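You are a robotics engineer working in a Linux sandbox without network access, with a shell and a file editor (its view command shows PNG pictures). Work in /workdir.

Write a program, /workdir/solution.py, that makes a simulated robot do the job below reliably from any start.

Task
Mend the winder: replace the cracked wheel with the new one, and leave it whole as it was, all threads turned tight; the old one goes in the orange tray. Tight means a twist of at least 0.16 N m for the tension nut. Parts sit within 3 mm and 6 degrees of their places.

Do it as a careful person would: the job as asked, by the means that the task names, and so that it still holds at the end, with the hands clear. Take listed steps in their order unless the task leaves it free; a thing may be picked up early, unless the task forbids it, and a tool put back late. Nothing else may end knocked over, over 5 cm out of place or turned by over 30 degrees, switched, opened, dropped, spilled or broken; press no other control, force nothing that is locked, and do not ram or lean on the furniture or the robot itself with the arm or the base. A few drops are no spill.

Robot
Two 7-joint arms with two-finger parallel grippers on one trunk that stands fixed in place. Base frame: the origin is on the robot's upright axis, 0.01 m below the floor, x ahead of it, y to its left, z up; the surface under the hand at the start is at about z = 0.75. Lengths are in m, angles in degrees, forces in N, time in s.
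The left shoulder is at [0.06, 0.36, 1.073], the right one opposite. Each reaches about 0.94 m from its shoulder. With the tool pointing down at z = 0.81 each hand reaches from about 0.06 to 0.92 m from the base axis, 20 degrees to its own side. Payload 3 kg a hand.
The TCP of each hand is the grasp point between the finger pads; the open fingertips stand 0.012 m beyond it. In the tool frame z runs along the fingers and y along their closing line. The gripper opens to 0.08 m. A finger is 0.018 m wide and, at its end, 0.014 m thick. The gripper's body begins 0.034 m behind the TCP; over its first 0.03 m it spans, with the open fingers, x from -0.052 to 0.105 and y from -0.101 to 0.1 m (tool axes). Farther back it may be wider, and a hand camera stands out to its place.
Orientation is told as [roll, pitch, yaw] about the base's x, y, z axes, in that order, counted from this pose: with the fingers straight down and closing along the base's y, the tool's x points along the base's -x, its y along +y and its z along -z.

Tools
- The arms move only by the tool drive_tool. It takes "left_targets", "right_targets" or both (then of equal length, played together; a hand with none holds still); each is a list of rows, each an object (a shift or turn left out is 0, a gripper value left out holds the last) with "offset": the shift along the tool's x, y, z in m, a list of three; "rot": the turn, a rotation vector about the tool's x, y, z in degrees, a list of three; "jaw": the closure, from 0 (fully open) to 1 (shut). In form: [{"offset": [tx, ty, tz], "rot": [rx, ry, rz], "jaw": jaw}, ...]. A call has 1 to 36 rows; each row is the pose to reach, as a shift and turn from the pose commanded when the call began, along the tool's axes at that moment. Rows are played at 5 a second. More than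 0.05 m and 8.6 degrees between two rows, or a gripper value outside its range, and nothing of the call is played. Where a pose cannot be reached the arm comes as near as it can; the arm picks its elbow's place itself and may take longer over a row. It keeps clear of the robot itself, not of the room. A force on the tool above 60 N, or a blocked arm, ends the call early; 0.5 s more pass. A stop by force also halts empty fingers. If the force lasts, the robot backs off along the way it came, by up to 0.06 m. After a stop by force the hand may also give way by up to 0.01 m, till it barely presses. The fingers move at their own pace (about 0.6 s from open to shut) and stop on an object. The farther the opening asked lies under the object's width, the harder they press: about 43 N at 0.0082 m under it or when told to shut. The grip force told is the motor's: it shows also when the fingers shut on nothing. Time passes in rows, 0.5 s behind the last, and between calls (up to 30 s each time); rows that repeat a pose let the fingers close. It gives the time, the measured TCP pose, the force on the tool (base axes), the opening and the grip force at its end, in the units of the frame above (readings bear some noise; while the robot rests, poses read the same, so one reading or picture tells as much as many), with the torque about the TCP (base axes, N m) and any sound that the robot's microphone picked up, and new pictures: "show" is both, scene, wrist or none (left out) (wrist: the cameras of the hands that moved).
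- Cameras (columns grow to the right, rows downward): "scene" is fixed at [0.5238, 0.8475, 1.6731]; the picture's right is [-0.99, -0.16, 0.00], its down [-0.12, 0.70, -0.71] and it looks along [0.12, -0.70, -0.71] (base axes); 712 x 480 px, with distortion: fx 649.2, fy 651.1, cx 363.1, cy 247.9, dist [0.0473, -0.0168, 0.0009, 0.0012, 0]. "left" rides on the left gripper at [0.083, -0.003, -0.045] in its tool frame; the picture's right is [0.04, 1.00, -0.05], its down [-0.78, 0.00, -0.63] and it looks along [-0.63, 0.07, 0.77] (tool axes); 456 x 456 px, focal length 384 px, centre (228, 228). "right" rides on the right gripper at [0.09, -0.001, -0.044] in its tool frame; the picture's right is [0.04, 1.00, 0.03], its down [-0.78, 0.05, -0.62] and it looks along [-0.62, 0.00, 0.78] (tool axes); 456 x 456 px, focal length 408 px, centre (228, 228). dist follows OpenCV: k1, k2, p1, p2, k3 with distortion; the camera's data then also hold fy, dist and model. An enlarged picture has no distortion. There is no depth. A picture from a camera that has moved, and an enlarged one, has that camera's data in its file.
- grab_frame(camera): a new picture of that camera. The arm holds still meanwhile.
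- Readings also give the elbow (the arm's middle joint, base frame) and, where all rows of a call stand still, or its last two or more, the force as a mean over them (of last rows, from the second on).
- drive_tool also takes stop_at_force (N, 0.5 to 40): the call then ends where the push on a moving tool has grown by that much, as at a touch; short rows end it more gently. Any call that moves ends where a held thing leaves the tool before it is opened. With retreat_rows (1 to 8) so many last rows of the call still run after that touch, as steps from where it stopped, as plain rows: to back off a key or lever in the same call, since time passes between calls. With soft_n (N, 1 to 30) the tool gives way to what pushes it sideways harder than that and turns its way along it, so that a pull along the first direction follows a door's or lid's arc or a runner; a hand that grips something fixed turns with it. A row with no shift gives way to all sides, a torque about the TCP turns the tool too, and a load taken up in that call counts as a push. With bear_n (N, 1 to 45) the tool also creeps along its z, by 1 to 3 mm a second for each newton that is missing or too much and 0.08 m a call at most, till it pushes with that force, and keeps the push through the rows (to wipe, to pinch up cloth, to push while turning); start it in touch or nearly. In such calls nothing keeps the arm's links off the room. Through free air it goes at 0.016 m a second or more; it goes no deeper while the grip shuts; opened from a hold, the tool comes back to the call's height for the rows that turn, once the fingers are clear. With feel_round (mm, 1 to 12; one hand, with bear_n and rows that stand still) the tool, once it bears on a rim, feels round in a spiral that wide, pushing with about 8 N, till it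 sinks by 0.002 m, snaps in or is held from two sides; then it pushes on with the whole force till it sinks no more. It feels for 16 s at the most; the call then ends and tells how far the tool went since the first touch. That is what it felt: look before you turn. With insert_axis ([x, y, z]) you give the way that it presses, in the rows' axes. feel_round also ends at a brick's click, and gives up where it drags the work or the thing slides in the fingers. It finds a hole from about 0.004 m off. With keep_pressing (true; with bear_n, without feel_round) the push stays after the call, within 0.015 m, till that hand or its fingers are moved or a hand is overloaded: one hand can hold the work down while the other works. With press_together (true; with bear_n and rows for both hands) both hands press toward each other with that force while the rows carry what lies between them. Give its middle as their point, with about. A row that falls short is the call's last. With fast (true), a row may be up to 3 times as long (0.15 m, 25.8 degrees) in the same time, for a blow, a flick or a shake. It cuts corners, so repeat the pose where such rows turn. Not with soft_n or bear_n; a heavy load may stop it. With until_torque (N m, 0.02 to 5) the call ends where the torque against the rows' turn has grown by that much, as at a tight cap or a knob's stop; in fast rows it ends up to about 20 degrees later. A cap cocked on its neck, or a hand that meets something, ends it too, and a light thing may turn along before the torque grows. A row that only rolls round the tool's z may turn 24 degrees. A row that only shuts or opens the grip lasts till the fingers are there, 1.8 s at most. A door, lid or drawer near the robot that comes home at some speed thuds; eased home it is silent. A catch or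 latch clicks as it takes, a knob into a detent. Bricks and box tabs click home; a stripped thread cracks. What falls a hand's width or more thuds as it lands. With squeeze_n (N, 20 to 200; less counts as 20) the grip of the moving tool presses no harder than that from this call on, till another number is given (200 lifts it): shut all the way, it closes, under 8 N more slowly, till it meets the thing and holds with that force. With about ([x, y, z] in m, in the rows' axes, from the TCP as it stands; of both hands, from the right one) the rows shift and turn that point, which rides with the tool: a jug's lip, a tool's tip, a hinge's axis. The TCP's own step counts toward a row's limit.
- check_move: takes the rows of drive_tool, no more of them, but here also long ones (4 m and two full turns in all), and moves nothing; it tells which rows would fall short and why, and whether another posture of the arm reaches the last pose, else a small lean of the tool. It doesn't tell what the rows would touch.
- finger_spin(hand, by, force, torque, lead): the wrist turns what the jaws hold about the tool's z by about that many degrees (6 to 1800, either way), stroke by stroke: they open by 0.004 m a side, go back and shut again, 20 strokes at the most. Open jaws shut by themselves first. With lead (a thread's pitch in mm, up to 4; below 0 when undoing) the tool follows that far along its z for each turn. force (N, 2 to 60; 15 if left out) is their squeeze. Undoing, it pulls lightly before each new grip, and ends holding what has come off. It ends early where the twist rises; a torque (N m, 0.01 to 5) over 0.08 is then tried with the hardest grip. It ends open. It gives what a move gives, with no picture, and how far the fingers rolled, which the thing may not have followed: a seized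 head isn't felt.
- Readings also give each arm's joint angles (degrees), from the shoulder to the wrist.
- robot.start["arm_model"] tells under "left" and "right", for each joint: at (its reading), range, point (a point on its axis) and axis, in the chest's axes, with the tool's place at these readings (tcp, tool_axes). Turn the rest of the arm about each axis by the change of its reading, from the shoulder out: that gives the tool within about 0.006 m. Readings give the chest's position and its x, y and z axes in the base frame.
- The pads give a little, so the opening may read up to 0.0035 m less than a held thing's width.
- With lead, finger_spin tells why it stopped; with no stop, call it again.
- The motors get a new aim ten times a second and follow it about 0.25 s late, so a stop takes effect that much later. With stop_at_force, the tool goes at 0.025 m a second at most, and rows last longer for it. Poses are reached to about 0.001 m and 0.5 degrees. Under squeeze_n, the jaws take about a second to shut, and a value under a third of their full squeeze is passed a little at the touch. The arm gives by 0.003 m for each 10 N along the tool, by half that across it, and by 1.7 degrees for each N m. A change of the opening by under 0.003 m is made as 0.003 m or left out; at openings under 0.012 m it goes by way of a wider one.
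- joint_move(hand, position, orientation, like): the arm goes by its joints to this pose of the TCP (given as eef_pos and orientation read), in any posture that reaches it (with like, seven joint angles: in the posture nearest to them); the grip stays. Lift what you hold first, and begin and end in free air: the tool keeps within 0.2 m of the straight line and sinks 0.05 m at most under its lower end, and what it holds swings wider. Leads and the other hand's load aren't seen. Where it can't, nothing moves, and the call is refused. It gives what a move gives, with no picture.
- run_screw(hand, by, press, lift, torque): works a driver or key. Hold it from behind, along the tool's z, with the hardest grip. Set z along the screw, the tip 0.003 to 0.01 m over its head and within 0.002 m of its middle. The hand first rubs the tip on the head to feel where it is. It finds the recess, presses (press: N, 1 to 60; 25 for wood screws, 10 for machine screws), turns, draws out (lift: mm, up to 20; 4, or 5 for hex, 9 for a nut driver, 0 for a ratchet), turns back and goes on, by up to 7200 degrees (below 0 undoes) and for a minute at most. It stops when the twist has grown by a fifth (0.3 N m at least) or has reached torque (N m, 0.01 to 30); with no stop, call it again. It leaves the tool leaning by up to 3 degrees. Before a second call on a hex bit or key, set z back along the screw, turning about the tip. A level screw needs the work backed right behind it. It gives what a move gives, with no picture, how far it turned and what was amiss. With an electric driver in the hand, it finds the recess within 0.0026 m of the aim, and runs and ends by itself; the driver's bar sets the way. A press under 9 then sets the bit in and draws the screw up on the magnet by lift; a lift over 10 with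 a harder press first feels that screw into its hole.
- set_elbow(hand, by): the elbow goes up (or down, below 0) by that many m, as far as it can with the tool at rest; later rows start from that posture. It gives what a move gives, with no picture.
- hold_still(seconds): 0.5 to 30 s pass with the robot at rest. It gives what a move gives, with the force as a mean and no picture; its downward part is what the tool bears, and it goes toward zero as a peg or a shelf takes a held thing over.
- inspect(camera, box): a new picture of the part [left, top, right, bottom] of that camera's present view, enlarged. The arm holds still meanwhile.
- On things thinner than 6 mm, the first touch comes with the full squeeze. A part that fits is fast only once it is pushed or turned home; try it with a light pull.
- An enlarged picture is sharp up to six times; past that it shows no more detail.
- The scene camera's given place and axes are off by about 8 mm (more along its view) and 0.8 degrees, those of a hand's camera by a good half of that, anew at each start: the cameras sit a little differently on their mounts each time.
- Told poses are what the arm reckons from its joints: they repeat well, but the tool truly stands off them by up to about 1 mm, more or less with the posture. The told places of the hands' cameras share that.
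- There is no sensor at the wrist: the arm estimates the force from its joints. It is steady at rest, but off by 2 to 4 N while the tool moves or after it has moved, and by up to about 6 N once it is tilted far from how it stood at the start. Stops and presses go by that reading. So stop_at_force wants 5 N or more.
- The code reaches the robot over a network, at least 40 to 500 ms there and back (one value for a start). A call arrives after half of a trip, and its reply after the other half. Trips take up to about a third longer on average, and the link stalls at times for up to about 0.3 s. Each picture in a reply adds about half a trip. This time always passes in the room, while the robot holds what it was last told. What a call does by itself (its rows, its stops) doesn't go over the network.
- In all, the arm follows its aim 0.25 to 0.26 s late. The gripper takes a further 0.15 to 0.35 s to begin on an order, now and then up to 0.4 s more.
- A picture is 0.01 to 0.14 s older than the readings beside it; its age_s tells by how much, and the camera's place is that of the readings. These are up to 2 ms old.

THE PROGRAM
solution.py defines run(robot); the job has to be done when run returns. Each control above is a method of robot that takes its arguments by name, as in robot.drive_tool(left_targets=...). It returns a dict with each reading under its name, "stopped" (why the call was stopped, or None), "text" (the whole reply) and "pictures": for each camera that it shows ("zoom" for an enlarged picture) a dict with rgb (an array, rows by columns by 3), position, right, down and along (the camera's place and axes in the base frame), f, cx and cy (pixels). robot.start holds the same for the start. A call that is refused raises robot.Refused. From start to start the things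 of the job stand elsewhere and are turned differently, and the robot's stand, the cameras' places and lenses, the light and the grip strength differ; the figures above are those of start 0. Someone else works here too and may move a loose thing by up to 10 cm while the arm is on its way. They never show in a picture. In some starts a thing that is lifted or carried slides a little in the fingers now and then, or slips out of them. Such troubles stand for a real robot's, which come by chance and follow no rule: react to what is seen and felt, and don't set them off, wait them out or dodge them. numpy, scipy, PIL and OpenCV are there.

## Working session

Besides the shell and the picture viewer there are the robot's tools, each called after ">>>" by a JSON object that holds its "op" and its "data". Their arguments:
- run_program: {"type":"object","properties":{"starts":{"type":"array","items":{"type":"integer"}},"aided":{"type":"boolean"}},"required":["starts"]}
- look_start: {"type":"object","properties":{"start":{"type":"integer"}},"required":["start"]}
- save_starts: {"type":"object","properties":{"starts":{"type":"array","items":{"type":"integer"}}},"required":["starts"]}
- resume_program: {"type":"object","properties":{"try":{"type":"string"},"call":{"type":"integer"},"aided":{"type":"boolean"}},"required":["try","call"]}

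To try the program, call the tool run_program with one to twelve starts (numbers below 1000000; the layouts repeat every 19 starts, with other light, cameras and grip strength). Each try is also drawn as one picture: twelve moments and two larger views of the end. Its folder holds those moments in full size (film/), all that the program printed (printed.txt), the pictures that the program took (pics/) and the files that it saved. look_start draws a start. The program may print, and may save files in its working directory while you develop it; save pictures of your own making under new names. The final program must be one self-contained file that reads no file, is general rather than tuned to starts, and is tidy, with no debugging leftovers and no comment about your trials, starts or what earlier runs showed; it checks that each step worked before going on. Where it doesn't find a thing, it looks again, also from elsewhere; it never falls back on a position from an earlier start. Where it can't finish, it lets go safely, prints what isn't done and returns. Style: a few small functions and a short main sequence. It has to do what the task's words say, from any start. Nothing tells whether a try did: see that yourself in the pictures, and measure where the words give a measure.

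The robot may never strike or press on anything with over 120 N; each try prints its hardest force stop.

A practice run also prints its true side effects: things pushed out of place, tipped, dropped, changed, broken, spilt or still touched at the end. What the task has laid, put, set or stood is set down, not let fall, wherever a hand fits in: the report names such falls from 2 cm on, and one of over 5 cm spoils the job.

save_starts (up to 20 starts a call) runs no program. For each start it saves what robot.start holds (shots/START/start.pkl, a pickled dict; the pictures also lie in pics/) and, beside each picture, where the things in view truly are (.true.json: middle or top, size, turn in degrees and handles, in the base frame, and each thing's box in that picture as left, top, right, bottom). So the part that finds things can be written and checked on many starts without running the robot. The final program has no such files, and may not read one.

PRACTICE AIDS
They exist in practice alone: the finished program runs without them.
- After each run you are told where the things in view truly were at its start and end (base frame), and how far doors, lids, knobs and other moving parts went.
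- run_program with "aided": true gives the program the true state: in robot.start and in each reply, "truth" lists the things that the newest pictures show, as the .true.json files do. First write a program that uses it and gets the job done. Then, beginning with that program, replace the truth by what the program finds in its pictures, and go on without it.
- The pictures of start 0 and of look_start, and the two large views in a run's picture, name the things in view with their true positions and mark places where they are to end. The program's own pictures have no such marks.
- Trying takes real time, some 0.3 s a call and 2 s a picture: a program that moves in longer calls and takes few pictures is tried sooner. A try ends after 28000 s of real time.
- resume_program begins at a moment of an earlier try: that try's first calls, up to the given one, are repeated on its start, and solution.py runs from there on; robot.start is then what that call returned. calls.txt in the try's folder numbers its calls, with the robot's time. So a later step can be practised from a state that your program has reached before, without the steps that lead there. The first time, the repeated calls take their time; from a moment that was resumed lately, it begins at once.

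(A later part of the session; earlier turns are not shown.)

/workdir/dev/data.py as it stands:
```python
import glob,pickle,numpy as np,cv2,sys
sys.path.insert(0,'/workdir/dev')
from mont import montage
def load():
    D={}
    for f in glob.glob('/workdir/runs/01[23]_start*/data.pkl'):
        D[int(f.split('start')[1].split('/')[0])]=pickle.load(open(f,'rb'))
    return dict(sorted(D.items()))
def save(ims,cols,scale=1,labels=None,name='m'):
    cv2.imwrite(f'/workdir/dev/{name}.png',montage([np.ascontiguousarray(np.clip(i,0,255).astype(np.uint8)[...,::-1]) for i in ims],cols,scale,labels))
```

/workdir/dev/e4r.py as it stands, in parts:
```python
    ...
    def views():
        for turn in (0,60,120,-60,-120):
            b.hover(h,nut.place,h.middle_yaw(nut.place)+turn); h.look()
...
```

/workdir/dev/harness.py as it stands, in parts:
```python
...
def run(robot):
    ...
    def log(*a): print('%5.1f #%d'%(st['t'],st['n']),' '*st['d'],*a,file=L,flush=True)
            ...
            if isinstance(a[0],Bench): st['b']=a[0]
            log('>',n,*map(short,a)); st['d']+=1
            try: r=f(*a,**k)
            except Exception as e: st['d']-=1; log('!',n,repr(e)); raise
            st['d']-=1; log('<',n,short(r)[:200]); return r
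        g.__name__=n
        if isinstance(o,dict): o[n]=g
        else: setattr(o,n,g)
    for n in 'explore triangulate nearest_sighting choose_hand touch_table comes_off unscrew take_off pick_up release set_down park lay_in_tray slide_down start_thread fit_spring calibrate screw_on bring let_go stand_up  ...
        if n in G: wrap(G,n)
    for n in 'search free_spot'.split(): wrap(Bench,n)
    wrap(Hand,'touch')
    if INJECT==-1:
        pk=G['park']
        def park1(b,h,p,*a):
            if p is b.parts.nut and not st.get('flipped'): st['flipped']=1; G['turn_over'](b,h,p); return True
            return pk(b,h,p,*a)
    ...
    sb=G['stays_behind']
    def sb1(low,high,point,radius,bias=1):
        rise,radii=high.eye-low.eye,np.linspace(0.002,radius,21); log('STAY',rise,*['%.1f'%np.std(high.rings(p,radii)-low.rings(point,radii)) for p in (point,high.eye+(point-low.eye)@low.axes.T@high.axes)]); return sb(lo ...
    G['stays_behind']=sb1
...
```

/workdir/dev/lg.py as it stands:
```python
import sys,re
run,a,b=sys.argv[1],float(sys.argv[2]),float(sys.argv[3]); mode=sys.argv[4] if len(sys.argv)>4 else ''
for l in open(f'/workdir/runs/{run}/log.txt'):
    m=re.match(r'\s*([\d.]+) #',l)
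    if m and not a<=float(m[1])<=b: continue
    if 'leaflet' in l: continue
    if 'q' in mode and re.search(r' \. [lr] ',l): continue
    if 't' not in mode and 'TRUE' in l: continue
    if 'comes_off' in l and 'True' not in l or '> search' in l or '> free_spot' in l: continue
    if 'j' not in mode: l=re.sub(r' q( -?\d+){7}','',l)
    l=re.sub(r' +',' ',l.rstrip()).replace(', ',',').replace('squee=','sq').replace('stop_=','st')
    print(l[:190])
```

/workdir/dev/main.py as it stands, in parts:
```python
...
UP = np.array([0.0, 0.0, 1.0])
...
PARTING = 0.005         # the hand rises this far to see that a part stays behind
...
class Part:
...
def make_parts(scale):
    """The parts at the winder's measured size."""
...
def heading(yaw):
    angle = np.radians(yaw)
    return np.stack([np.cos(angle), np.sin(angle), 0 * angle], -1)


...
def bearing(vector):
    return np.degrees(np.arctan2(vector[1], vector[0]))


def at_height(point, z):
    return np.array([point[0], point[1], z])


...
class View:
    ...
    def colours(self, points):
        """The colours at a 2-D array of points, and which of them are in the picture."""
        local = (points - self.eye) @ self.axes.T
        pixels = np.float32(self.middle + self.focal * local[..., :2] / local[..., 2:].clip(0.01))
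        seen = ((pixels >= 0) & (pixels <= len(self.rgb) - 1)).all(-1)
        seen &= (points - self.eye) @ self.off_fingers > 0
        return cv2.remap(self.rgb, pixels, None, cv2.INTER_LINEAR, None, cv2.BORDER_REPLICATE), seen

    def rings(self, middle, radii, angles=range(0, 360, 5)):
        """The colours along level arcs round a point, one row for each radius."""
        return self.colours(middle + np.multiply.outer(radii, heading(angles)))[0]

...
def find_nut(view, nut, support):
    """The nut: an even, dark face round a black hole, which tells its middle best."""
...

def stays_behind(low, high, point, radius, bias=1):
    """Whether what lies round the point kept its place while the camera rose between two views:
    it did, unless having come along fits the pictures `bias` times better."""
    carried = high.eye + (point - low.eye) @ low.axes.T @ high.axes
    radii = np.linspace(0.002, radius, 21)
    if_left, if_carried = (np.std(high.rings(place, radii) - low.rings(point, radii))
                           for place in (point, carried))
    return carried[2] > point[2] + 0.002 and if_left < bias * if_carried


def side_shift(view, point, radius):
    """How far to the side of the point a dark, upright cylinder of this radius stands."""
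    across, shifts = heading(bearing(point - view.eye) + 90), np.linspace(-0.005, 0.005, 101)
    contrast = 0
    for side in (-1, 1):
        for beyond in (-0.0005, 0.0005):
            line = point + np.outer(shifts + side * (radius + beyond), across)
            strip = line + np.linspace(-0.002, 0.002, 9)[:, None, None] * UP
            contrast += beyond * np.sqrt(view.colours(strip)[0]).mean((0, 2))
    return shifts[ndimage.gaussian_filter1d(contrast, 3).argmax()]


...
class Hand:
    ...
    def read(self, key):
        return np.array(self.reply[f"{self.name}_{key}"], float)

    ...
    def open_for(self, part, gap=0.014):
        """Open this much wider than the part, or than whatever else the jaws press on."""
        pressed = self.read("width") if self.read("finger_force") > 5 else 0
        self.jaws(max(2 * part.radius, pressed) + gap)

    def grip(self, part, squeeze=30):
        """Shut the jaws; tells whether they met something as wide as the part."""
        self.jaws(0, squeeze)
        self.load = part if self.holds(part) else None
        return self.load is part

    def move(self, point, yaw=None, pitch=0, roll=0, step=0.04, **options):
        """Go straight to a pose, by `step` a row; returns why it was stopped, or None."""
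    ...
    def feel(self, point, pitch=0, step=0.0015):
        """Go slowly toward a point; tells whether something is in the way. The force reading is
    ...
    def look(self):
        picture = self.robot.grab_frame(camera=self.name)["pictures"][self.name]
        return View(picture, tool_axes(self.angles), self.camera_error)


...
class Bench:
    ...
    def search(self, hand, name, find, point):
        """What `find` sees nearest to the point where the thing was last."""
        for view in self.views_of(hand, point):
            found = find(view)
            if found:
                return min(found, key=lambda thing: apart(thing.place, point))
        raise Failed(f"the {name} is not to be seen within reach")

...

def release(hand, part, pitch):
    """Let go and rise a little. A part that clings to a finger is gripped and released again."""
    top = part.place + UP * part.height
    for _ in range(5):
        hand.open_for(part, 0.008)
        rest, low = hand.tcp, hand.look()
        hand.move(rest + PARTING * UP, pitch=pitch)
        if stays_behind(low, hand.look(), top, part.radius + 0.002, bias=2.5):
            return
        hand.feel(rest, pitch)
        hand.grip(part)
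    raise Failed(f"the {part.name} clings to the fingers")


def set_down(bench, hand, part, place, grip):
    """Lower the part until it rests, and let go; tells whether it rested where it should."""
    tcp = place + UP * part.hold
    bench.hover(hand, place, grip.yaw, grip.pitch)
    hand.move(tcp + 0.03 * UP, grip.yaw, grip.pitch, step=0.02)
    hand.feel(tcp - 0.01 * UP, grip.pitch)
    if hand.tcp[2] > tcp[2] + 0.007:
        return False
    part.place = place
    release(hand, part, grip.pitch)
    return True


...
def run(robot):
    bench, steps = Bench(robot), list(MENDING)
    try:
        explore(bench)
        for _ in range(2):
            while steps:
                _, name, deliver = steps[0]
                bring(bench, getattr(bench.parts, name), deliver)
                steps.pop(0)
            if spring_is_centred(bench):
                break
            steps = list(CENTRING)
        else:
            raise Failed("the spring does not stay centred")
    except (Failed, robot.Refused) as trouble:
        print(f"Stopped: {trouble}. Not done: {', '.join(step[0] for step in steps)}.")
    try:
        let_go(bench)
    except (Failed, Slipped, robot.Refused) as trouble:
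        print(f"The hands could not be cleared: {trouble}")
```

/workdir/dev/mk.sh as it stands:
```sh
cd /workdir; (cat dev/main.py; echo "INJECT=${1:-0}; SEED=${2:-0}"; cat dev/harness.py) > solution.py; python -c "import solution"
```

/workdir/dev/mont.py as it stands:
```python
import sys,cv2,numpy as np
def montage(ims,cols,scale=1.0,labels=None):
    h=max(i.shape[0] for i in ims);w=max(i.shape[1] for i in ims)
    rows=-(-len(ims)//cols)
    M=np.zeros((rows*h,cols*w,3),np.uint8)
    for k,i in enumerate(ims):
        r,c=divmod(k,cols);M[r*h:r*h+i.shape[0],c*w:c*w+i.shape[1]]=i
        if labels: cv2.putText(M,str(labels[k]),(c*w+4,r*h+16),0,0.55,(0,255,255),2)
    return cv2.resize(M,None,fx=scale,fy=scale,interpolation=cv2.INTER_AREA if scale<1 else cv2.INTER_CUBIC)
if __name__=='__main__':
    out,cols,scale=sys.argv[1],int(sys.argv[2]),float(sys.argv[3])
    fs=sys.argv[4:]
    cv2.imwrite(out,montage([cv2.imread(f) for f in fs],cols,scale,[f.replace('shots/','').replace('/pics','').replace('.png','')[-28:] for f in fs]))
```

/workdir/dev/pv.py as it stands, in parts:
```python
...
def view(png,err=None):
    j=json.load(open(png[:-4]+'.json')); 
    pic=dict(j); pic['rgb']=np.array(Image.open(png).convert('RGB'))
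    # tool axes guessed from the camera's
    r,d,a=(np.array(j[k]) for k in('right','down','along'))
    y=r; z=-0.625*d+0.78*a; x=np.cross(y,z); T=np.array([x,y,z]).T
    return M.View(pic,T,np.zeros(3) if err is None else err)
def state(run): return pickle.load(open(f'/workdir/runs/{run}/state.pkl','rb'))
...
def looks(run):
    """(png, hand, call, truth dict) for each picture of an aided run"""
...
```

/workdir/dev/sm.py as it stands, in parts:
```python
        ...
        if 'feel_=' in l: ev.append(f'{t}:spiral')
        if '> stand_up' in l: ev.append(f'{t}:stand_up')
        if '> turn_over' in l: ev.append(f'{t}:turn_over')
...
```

View /workdir/dev/m.png

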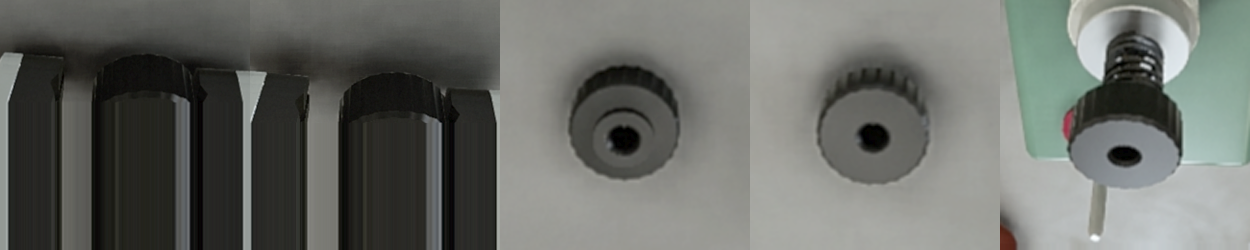

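```bash
cd /workdir && cat > dev/cl.py <<'E'
import sys; sys.path.insert(0,'/workdir/dev')
from pv import *
def pairs(pat):
    out=[]
    for d in sorted(glob.glob(f'/workdir/runs/{pat}_start*')):
        run=d.split('/')[-1]
        if not os.path.exists(d+'/state.pkl') or '> explore' not in open(d+'/log.txt').read(): continue
        s=state(run); pic={c:(p,h) for p,h,c,_ in looks(run)}; cur=None
        parts=dict(zip(('nut','spring','disc','wheel'),M.make_parts(s['scale'])))
        for l in open(d+'/log.txt'):
            m=re.search(r'> release \w+ (\w+)\[(.*?)\] (\S+)',l)
            if m: cur=(parts[m[1]],np.array(m[2].split(),float),m[3])
            if '< release' in l or '! release' in l: cur=None
            m=re.search(r'#(\d+)\s+STAY',l)
            if m and cur:
                n=int(m[1]); (a,h),(b,_)=pic[n-2],pic[n]
                out.append((run,n,cur[0],cur[1]+M.UP*cur[0].height,view(a,s['err'][h]),view(b,s['err'][h])))
    return out
def score(low,high,point,radius,mask):
    carried=high.eye+(point-low.eye)@low.axes.T@high.axes
    disc=np.multiply.outer(np.linspace(.002,radius,21),M.heading(np.arange(0,360,5)))
    a,seen=low.colours(point+disc)
    if not mask: seen=seen|True
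    return [np.std((high.colours(p+disc)[0]-a)[seen]) for p in (point,carried)]+[seen.mean()]
if __name__=='__main__':
    R=[]
    for run,n,part,top,lo,hi in pairs('03[5-9]')+pairs('04[19]')+pairs('050'):
        a=score(lo,hi,top,part.radius+.002,0); b=score(lo,hi,top,part.radius+.002,1); c=score(lo,hi,top-M.UP*part.height/2,part.radius+.004,1)
        R.append((c[0]/c[1],b[0]/b[1],a[0]/a[1],b[2],c[2],run,n,part.name))
    R.sort(reverse=True); print(len(R))
    for r in R[:24]: print('%.2f %.2f old %.2f seen %.2f %.2f'%r[:5],*r[5:])
    print(np.percentile([r[4] for r in R],[0,5,50]))
E
python dev/cl.py
```

```text
213
nan nan old 0.11 seen 0.00 0.00 035_start112 138 tension nut
nan nan old 0.76 seen 0.00 0.00 035_start112 154 tension spring
0.45 nan old 0.18 seen 0.00 0.04 035_start112 170 pressure disc
0.40 nan old 0.27 seen 0.00 0.08 035_start112 186 cracked wheel
nan nan old 0.55 seen 0.00 0.00 035_start112 224 cracked wheel
nan nan old 0.23 seen 0.00 0.00 035_start113 133 tension nut
nan nan old 0.60 seen 0.00 0.00 035_start113 149 tension spring
nan nan old 0.28 seen 0.00 0.00 035_start113 165 pressure disc
0.21 nan old 0.28 seen 0.00 0.03 035_start113 183 cracked wheel
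nan nan old 1.11 seen 0.00 0.00 035_start114 123 tension nut
nan nan old 1.28 seen 0.00 0.00 035_start114 129 tension nut
nan nan old 1.18 seen 0.00 0.00 035_start114 135 tension nut
nan nan old 1.04 seen 0.00 0.00 035_start114 141 tension nut
nan nan old 1.05 seen 0.00 0.00 035_start114 147 tension nut
nan nan old 0.64 seen 0.00 0.00 035_start115 136 tension nut
nan nan old 1.10 seen 0.00 0.00 035_start115 152 tension spring
nan nan old 1.15 seen 0.00 0.00 035_start115 158 tension spring
nan nan old 1.13 seen 0.00 0.00 035_start115 164 tension spring
nan nan old 1.00 seen 0.00 0.00 035_start115 170 tension spring
nan nan old 0.21 seen 0.00 0.00 035_start115 187 pressure disc
nan nan old 0.51 seen 0.00 0.00 035_start115 209 cracked wheel
nan nan old 0.71 seen 0.00 0.00 035_start116 123 tension nut
nan nan old 1.08 seen 0.00 0.00 035_start116 140 tension spring
nan nan old 0.98 seen 0.00 0.00 035_start116 146 tension spring
[0. 0. 0.]
numpy/_core/_methods.py:222: RuntimeWarning: Degrees of freedom <= 0 for slice
  ret = _var(a, axis=axis, dtype=dtype, out=out, ddof=ddof,
numpy/_core/_methods.py:180: RuntimeWarning: invalid value encountered in divide
  arrmean = um.true_divide(arrmean, div, out=arrmean,
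numpy/_core/_methods.py:214: RuntimeWarning: invalid value encountered in divide
  ret = ret.dtype.type(ret / rcount)
```

```bash
cd /workdir && cat > dev/cl2.py <<'E'
import sys; sys.path.insert(0,'/workdir/dev')
from cl import *
def sc(low,high,point,radius,mask=0,half=180):
    carried=high.eye+(point-low.eye)@low.axes.T@high.axes
    disc=np.multiply.outer(np.linspace(.002,radius,21),M.heading(M.bearing(low.eye-point)+np.arange(-half,half,5)))
    low.off_fingers=low.axes[2]
    a,seen=low.colours(point+disc); f=seen.mean()
    if not mask: seen=seen|True
    l,c=[np.std((high.colours(p+disc)[0]-a)[seen]) for p in (point,carried)]
    return l/c,f
R=[]
for run,n,part,top,lo,hi in pairs('03[6-9]')+pairs('04[19]')+pairs('050'):
    foot=top-M.UP*part.height; r=part.radius
    v=[sc(lo,hi,top,r+.002),sc(lo,hi,top,r+.002,1),sc(lo,hi,foot,r+.002),sc(lo,hi,foot,r+.002,0,90),sc(lo,hi,(foot+top)/2,r+.004,0,90)]
    R.append(([x[0] for x in v],[x[1] for x in v],run,n,part.name))
R.sort(key=lambda r:-max(r[0])); print(len(R))
for r in R[:16]: print(np.round(r[0],2),np.round(r[1],2)[[0,2,3,4]],*r[2:])
print(np.min([r[1] for r in R],0))
E
python dev/cl2.py
```

```text
151
[1.71 1.83 0.82 0.83 0.59] [0.06 1.   1.   1.  ] 036_start133 137 tension spring
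[1.47 1.71 0.75 0.9  0.65] [0.06 1.   1.   1.  ] 036_start134 153 tension spring
[1.52  nan 0.68 0.55 1.08] [0.   1.   1.   0.63] 049_start165 139 tension spring
[1.42 1.02 0.81 0.59 0.76] [0.14 1.   1.   1.  ] 050_start171 127 tension nut
[1.28 1.1  0.6  0.49 0.54] [0.52 1.   1.   1.  ] 050_start175 145 tension spring
[1.26 0.46 0.47 0.31 0.71] [0.03 0.93 1.   0.87] 050_start171 305 tension nut
[1.25  nan 0.66 0.79 0.81] [0.   1.   1.   0.81] 049_start163 159 tension spring
[1.25  nan 0.76 0.67 0.97] [0.  1.  1.  0.5] 036_start132 151 tension spring
[1.24  nan 0.66 0.28 1.15] [0.   0.59 1.   0.19] 037_start12 130 tension nut
[1.23  nan 0.52 0.55 0.45] [0. 1. 1. 1.] 036_start131 147 tension spring
[1.21 0.66 0.3  0.29 0.49] [0.06 0.97 1.   1.  ] 036_start131 131 tension nut
[1.2  0.11 0.29 0.26 0.42] [0.02 0.92 1.   0.8 ] 037_start15 151 tension nut
[0.93  nan 0.94 1.16 0.91] [0. 1. 1. 1.] 050_start171 144 tension spring
[1.16 0.93 0.77 0.6  0.35] [0.32 1.   1.   1.  ] 041_start155 141 tension spring
[1.14 0.79 0.51 0.86 0.72] [0.47 1.   1.   1.  ] 050_start177 160 tension spring
[1.13 0.84 0.41 0.28 0.38] [0.21 1.   1.   1.  ] 036_start129 121 tension nut
[0.         0.         0.4537037  0.90740741 0.        ]
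numpy/_core/_methods.py:222: RuntimeWarning: Degrees of freedom <= 0 for slice
  ret = _var(a, axis=axis, dtype=dtype, out=out, ddof=ddof,
numpy/_core/_methods.py:180: RuntimeWarning: invalid value encountered in divide
  arrmean = um.true_divide(arrmean, div, out=arrmean,
numpy/_core/_methods.py:214: RuntimeWarning: invalid value encountered in divide
  ret = ret.dtype.type(ret / rcount)
```

```bash
cd /workdir && grep -h "STAY" runs/03[2-4]*/log.txt | tr -s ' ' | head; ls -d runs/03[2-4]*; python - <<'E'
import sys; sys.path.insert(0,'/workdir/dev')
from pv import *
from data import save
d='/workdir/runs/050_start171/pics/'
P=sorted(glob.glob(d+'*.png'),key=lambda p:int(os.path.basename(p).split('_')[0]))
i=P.index(d+'154_right.png')
save([255*(np.array(Image.open(p).convert('RGB'))[330:,90:370]/255)**.7 for p in P[i:i+2]],2,2)
s=state('050_start171'); nut=M.make_parts(s['scale']).nut
for p in P[i+2:P.index(d+'324_right.png')]:
    v=view(p); inview=v.colours(np.array([[[.556,-.11,.763],[.561,-.178,.763]]]))[1][0]
    if inview.any(): print(os.path.basename(p),inview,[np.round(c.place,3) for c in M.find_nut(v,nut,s['table'])])
E
```

```text
324.4 #4 STAY [ 0. -0.0004 0.0049] 38.6 7.1
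329.8 #10 STAY [0.0003 0.0007 0.0047] 14.8 38.2
340.2 #20 STAY [0.0001 0. 0.0053] 15.4 39.0
350.6 #30 STAY [-0.0003 0. 0.0053] 13.7 42.8
361.3 #40 STAY [0.0001 0.0001 0.0048] 37.1 6.5
366.7 #46 STAY [0.0006 0.0007 0.0045] 14.3 37.6
377.1 #56 STAY [-0.0003 -0.0005 0.0045] 10.1 40.1
387.4 #66 STAY [-0.0003 0.0004 0.0052] 23.3 42.2
398.2 #76 STAY [0. 0.0001 0.0041] 36.7 5.9
403.8 #82 STAY [0.0004 0.0002 0.0049] 14.9 42.8
runs/032_start104
runs/033_start104
runs/034_start104
276_right.png [False  True] []
294_right.png [ True  True] [array([ 0.565, -0.176,  0.763])]
297_right.png [ True  True] [array([ 0.564, -0.177,  0.763])]
319_right.png [ True  True] [array([ 0.564, -0.175,  0.763])]
322_right.png [ True  True] [array([ 0.564, -0.177,  0.763])]
```

View /workdir/dev/m.png

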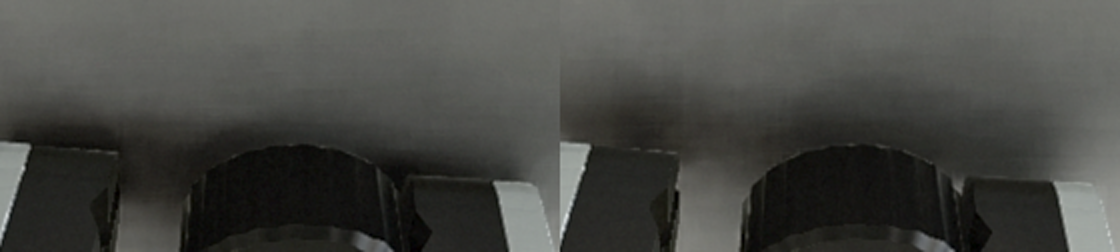

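```bash
cd /workdir && grep -m3 "release" runs/034_start104/log.txt | cut -c1-100; cat > dev/cl3.py <<'E'
import sys; sys.path.insert(0,'/workdir/dev')
from pv import *
from scipy import ndimage
def pairs(pat):
    out=[]
    for d in sorted(glob.glob(f'/workdir/runs/{pat}_start*')):
        run=d.split('/')[-1]
        if not os.path.exists(d+'/state.pkl'): continue
        s=state(run); pic={c:(p,h) for p,h,c,_ in looks(run)}; cur=None; w=None
        parts=dict(zip(('nut','spring','disc','wheel'),M.make_parts(s['scale'])))
        prev=''
        for l in open(d+'/log.txt'):
            m=re.search(r'> release \w+ (\w+)\[(.*?)\]',l)
            if m: cur=(parts[m[1]],np.array(m[2].split(),float))
            if '< release' in l or '! release' in l: cur=None
            if '> search' in l: prev=l
            if '< search' in l and 'winder' in prev: w=np.array(re.search(r'\[(.*?)\]',l)[1].split(),float)
            m=re.search(r'#(\d+)\s+STAY',l)
            if m:
                n=int(m[1]); (a,h),(b,_)=pic[n-2],pic[n]; old=float(l.split()[-2])/float(l.split()[-1])
                if cur: out.append((run,n,cur[0].name,cur[1],cur[0].radius,old,view(a,s['err'][h]),view(b,s['err'][h])))
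                elif w is not None: out.append((run,n,'winder',M.at_height(w,s['table']+parts['disc'].seat),.02,old,view(a,s['err'][h]),view(b,s['err'][h])))
    return out
def sc(low,high,point,radius,half,order,sig):
    carried=high.eye+(point-low.eye)@low.axes.T@high.axes
    radii=np.linspace(.002,radius,41); ang=M.bearing(low.eye-point)+np.arange(-half,half+1,5)
    f=lambda v,p: ndimage.gaussian_filter1d(np.sqrt(v.rings(p,radii,ang)),sig,0,order)
    l,c=[np.std(f(high,p)-f(low,point)) for p in (point,carried)]
    return l/c
if __name__=='__main__':
    R=[]
    for run,n,name,p,r,old,lo,hi in pairs('03[4-9]')+pairs('04[19]')+pairs('050'):
        R.append(([sc(lo,hi,p,r+.004,*a) for a in ((40,1,1.5),(40,2,1.5),(60,1,1.5),(60,2,1.5),(60,2,2.5),(180,2,1.5))],round(old,2),run,n,name))
    R.sort(key=lambda r:-np.mean(r[0])); print(len(R))
    for r in [r for r in R if r[4]!='winder'][:12]+[r for r in R if r[4]=='winder'][:14]: print(np.round(r[0],2),*r[1:])
E
python dev/cl3.py
```

```text
  0.0 #0  > release right wheel[0.5481 0.1624 0.7379] 0
329.8 #10  < release None
338.1 #16  > release right wheel[0.5481 0.1624 0.7379] 0
274
[2.43 2.52 2.81 3.1  2.7  4.06] 5.44 034_start104 4 cracked wheel
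[2.23 2.45 2.5  2.8  2.41 4.17] 5.71 034_start104 40 cracked wheel
[2.21 2.03 2.39 2.11 2.39 3.78] 6.22 034_start104 76 cracked wheel
[1.51 1.66 1.69 1.91 1.71 2.69] 3.87 035_start116 180 cracked wheel
[1.37 1.63 1.49 1.77 1.69 1.36] 1.38 050_start171 127 tension nut
[1.08 1.24 1.09 1.24 1.05 1.14] 0.21 050_start177 176 pressure disc
[1.14 1.16 1.05 1.13 1.14 0.98] 1.71 036_start133 137 tension spring
[0.99 1.16 1.04 1.22 0.98 1.1 ] 0.49 035_start119 161 pressure disc
[0.95 1.15 0.99 1.2  1.05 1.05] 0.21 037_start15 203 pressure disc
[0.99 1.11 0.9  1.03 0.97 0.96] 0.84 035_start120 189 cracked wheel
[0.91 0.97 0.91 0.97 0.94 0.99] 1.03 035_start122 116 tension nut
[0.8  1.08 0.83 1.07 0.92 0.94] 0.32 036_start130 175 pressure disc
[12.6  10.62 12.27 10.4  14.02  5.45] 6.47 050_start178 288 winder
[7.34 5.55 7.29 5.74 8.28 4.61] 7.98 050_start178 112 winder
[0.44 0.56 0.41 0.53 0.34 0.91] 0.69 035_start120 128 winder
[0.43 0.54 0.43 0.55 0.37 0.81] 0.59 035_start115 127 winder
[0.41 0.56 0.41 0.54 0.34 0.85] 0.57 036_start127 123 winder
[0.46 0.52 0.44 0.5  0.41 0.77] 0.5 036_start134 128 winder
[0.4  0.52 0.43 0.52 0.37 0.82] 0.6 036_start125 133 winder
[0.41 0.54 0.42 0.55 0.35 0.71] 0.5 050_start178 143 winder
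[0.44 0.39 0.45 0.39 0.45 0.84] 0.64 035_start118 114 winder
[0.36 0.52 0.37 0.51 0.3  0.83] 0.49 050_start177 466 winder
[0.4  0.52 0.42 0.52 0.37 0.5 ] 0.54 049_start163 134 winder
[0.36 0.48 0.34 0.45 0.29 0.74] 0.52 049_start165 114 winder
[0.34 0.41 0.37 0.45 0.32 0.77] 0.55 050_start172 136 winder
[0.36 0.46 0.35 0.45 0.29 0.73] 0.55 036_start130 123 winder
```

```bash
cd /workdir && cat > dev/cl4.py <<'E'
import sys,itertools; sys.path.insert(0,'/workdir/dev')
from cl3 import *
P=pairs('03[4-9]')+pairs('04[19]')+pairs('050')
POS={('034_start104',4),('034_start104',40),('034_start104',76),('035_start116',180),('050_start171',127),('050_start178',288),('050_start178',112)}
pos=np.array([p[:2] in POS for p in P]); out=[]
for half,extra in itertools.product((30,50,70),(.002,.005)):
    S=[]
    for run,n,name,point,r,old,low,high in P:
        carried=high.eye+(point-low.eye)@low.axes.T@high.axes
        radii=np.linspace(0,r+extra,41); ang=M.bearing(low.eye-point)+np.arange(-half,half+1,2)
        S.append([np.sqrt(v.rings(p,radii,ang)) for v,p in ((low,point),(high,point),(high,carried))])
    S=np.array(S)
    for o,sr,sa in itertools.product((1,2),(1,2,3),(2,5)):
        F=ndimage.gaussian_filter(S,(0,0,sr,sa,0),(0,0,o,0,0))
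        ratio=(F[:,1]-F[:,0]).std((1,2,3))/(F[:,2]-F[:,0]).std((1,2,3))
        k=np.where(pos,0,ratio).argmax()
        out.append((ratio[pos].min()/ratio[~pos].max(),half,extra,o,sr,sa,np.sort(ratio[pos]).round(1)[:5],np.sort(ratio[~pos])[-4:].round(2),P[k][:3]))
out.sort(key=lambda o:-o[0])
for o in out[:8]: print('%.2f'%o[0],*o[1:])
E
python dev/cl4.py
```

```text
1.37 50 0.005 2 1 2 [1.8 1.8 2.5 2.8 2.8] [1.22 1.23 1.25 1.29] ('049_start163', 159, 'tension spring')
1.35 50 0.005 2 2 2 [1.7 1.8 2.2 2.3 2.6] [1.14 1.19 1.22 1.25] ('049_start163', 159, 'tension spring')
1.34 50 0.002 1 1 2 [1.7 1.7 2.6 2.6 3. ] [1.16 1.17 1.24 1.28] ('049_start163', 159, 'tension spring')
1.34 70 0.005 2 1 2 [1.7 2.  2.5 3.7 3.9] [1.22 1.22 1.23 1.23] ('049_start163', 159, 'tension spring')
1.34 30 0.005 2 1 2 [1.8 1.8 2.3 2.8 2.8] [1.2  1.26 1.32 1.34] ('049_start163', 159, 'tension spring')
1.33 70 0.005 2 1 5 [1.7 1.8 2.8 4.1 4.3] [1.17 1.17 1.2  1.29] ('049_start163', 159, 'tension spring')
1.32 50 0.005 1 1 2 [1.6 1.6 2.3 2.3 2.6] [1.13 1.13 1.15 1.22] ('049_start163', 159, 'tension spring')
1.32 70 0.002 2 2 2 [1.7 1.9 2.8 3.  3.5] [1.16 1.17 1.19 1.31] ('049_start163', 159, 'tension spring')
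```

```bash
cd /workdir && sed -e 's|ratio=(F\[:,1\].*|ratio=np.array([np.corrcoef(f[0].ravel(),f[2].ravel())[0,1] for f in F])|' -e 's|ratio\[pos\].min()/ratio\[~pos\].max()|ratio[pos].min()-ratio[~pos].max()|' -e 's|round(1)\[:5\]|round(2)|' dev/cl4.py > dev/cl5.py && python dev/cl5.py
```

```text
0.37 70 0.005 2 1 2 [0.83 0.84 0.92 0.93 0.95 0.97 0.99] [0.38 0.41 0.44 0.47] ('036_start133', 137, 'tension spring')
0.34 70 0.002 2 1 2 [0.82 0.85 0.94 0.94 0.94 0.97 0.99] [0.36 0.39 0.48 0.48] ('036_start133', 137, 'tension spring')
0.30 70 0.005 1 1 2 [0.81 0.81 0.89 0.89 0.92 0.98 0.99] [0.47 0.49 0.5  0.5 ] ('050_start172', 164, 'tension spring')
0.30 70 0.002 2 1 5 [0.84 0.86 0.94 0.95 0.95 0.97 0.99] [0.39 0.51 0.53 0.54] ('035_start115', 158, 'tension spring')
0.29 70 0.002 1 1 2 [0.83 0.83 0.9  0.92 0.93 0.98 0.99] [0.47 0.48 0.49 0.54] ('036_start133', 137, 'tension spring')
0.28 70 0.005 2 1 5 [0.85 0.86 0.93 0.94 0.96 0.97 0.99] [0.4  0.5  0.5  0.57] ('050_start175', 145, 'tension spring')
0.26 50 0.005 2 1 2 [0.82 0.85 0.89 0.9  0.93 0.97 0.99] [0.43 0.43 0.43 0.56] ('036_start133', 137, 'tension spring')
0.26 70 0.002 1 1 5 [0.82 0.83 0.9  0.92 0.93 0.98 0.99] [0.51 0.53 0.55 0.56] ('050_start175', 145, 'tension spring')
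```

```bash
cd /workdir && python - <<'E'
s=open('dev/main.py').read()
def rep(a,b):
    global s
    assert s.count(a)==1,a
    s=s.replace(a,b)
rep(s[s.index('def stays_behind('):s.index('def side_shift(')],'''def carried_to(low, high, point):
    """Where a point would be if it had moved with the camera between two views."""
    return high.eye + (point - low.eye) @ low.axes.T @ high.axes


def stays_behind(low, high, point, radius):
    """Whether what lies round the point kept its place while the camera rose between two views."""
    carried, radii = carried_to(low, high, point), np.linspace(0.002, radius, 21)
    if_left, if_carried = (np.std(high.rings(place, radii) - low.rings(point, radii))
                           for place in (point, carried))
    return carried[2] > point[2] + 0.002 and if_left < if_carried


def clings(low, high, part):
    """Whether the part's edges rose with the camera; shadows are too soft to count."""
    radii = np.linspace(0, part.radius + 0.005, 41)
    near_side = bearing(low.eye - part.place) + np.arange(-70, 71, 2)
    arcs = [low.rings(part.place, radii, near_side),
            high.rings(carried_to(low, high, part.place), radii, near_side)]
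    detail = ndimage.gaussian_filter(np.sqrt(arcs), (0, 1, 2, 0), order=(0, 2, 0, 0))
    return np.corrcoef(detail.reshape(2, -1))[0, 1] > 0.65


''')
rep(s[s.index('def release('):s.index('def set_down(')],'''def release(hand, part, pitch):
    """Let go and rise a little. A part that clings to a finger is gripped and released again."""
    rest = hand.tcp
    for again in range(4):
        if again:
            hand.feel(rest, pitch)
            hand.grip(part)
        hand.open_for(part, 0.008)
        low = hand.look()
        hand.move(rest + PARTING * UP, pitch=pitch)
        if not clings(low, hand.look(), part):
            return
    print(f"The {part.name} may still cling to a finger.")


''')
open('dev/main.py','w').write(s)
h=open('dev/harness.py').read()
h=h.replace("def sb1(low,high,point,radius,bias=1)","def sb1(low,high,point,radius)").replace("sb(low,high,point,radius,bias)","sb(low,high,point,radius)").replace("spring_is_centred side_shift","spring_is_centred side_shift clings lay_flat")
open('dev/harness.py','w').write(h)
h=open('dev/sm.py').read()
h=h.replace("        if '> stand_up'","        if '< clings True' in l: ev.append(f'{t}:CLING')\n        if '< spring_is_centred False' in l: ev.append(f'{t}:recentre')\n        if '> stand_up'")
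open('dev/sm.py','w').write(h)
E
awk 'length>100' dev/main.py; python - <<'E'
import sys; sys.path.insert(0,'/workdir/dev')
from cl3 import *
for run,n,name,point,r,old,low,high in pairs('03[4-9]')+pairs('04[19]')+pairs('050'):
    if name!='winder' and M.clings(low,high,M.Part(name,'',r,0,0,0,point)): print(run,n,name)
E
python dev/lg.py 050_start177 470 560 | cut -c1-120 | grep -A22 "slide_down left spring\|slide_down right spring"
```

```text
034_start104 4 cracked wheel
034_start104 40 cracked wheel
034_start104 76 cracked wheel
035_start116 180 cracked wheel
050_start171 127 tension nut
473.1 #241 > slide_down left spring[ 0.6438 -0.0381 0.7465]
474.9 #242 . l 5 0.7251 0.0552 h0.2050 [0.0,0.0,2.4] F [-0.1,-0.5,-2.2] Mz -0.04 w 0.0158 29.7
474.9 #243 < search ([0.7547 0.056 0.7914] 2.412 [0.0898 0.1896])
476.9 #244 . l 3 0.7542 0.0552 h0.1445 [0.0,0.0,2.4] F [-1.1,0.6,-1.1] Mz -0.09 w 0.0158 29.2
484.9 #245 . l 36 st6 0.7555 0.0559 h0.0916 [0.0,0.0,2.4] F [-0.5,1.4,-1.8] Mz -0.09 w 0.0158 30.0
487.3 #246 . l 10 st6 0.7554 0.0556 h0.0872 [0.0,0.0,2.4] F [-0.1,0.8,-1.6] Mz -0.03 w 0.0158 29.6 TOUCH
489.0 #247 . l 7 st6 0.7555 0.0556 h0.0872 [0.0,0.0,2.4] F [-0.6,-0.9,-1.1] Mz -0.06 w 0.0158 29.0 TOUCH
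490.4 #248 . l 1 sq30 0.7554 0.0556 h0.0872 [0.0,0.0,2.4] F [-0.7,-1.0,-1.4] Mz -0.05 w 0.0307 0.1
490.4 #248 < slide_down True
493.8 #249 . l 13 0.7543 0.0561 h0.0867 [0.3,0.1,-87.7] F [-0.4,-0.6,-1.9] Mz -0.12 w 0.0307 0.1
495.6 #250 . l 1 sq30 0.7542 0.0560 h0.0868 [0.3,0.1,-87.6] F [-0.4,-0.7,-1.7] Mz -0.12 w 0.0156 24.9
497.1 #251 . l 1 sq30 0.7542 0.0560 h0.0868 [0.3,0.1,-87.6] F [-0.4,-0.6,-1.8] Mz -0.12 w 0.0305 0.1
500.5 #252 . l 13 0.7551 0.0558 h0.0869 [-0.2,0.1,2.2] F [0.3,2.4,-2.7] Mz -0.14 w 0.0305 0.1
502.1 #253 . l 1 sq30 0.7551 0.0559 h0.0868 [-0.2,0.1,2.2] F [0.3,2.4,-2.7] Mz -0.13 w 0.0158 30.4
503.5 #254 . l 1 sq30 0.7551 0.0559 h0.0868 [-0.2,0.1,2.2] F [0.2,2.4,-2.6] Mz -0.13 w 0.0307 0.0
503.5 #254 < fit_spring True
503.5 #254 < bring None
503.5 #254 > bring nut[0.636 0.042 0.7465] screw_on
503.5 #254 > pick_up nut[0.636 0.042 0.7465] left
505.1 #255 . l 4 0.7551 0.0556 h0.1449 [0.3,0.2,2.2] F [-0.6,0.5,-1.6] Mz -0.1 w 0.0307 0.1
506.8 #256 . l 4 0.6356 0.0421 h0.1448 [-0.2,-0.2,1.3] F [-0.6,-0.1,-1.9] Mz -0.17 w 0.0307 0.0
508.0 #257 . l 1 sq30 0.6357 0.0421 h0.1446 [-0.2,-0.1,1.3] F [-0.5,0.5,-1.2] Mz -0.18 w 0.0398 0.1
508.0 #258 < search ([0.6359 0.0421 0.7615] 0.01435 0.8988 dark 0.8194)
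```

```bash
cd /workdir && python - <<'E'
s=open('dev/main.py').read()
a='''        for _ in range(2):
            while steps:'''
assert a in s
open('dev/main.py','w').write(s.replace(a,a.replace('(2)','(3)')))
E
cp dev/main.py solution.py && cp dev/main.py dev/main_051.py && python -c "import solution" && python -m pyflakes solution.py 2>&1 | head -3; wc -l solution.py
```

```text
python3.13: No module named pyflakes
1199 solution.py
```

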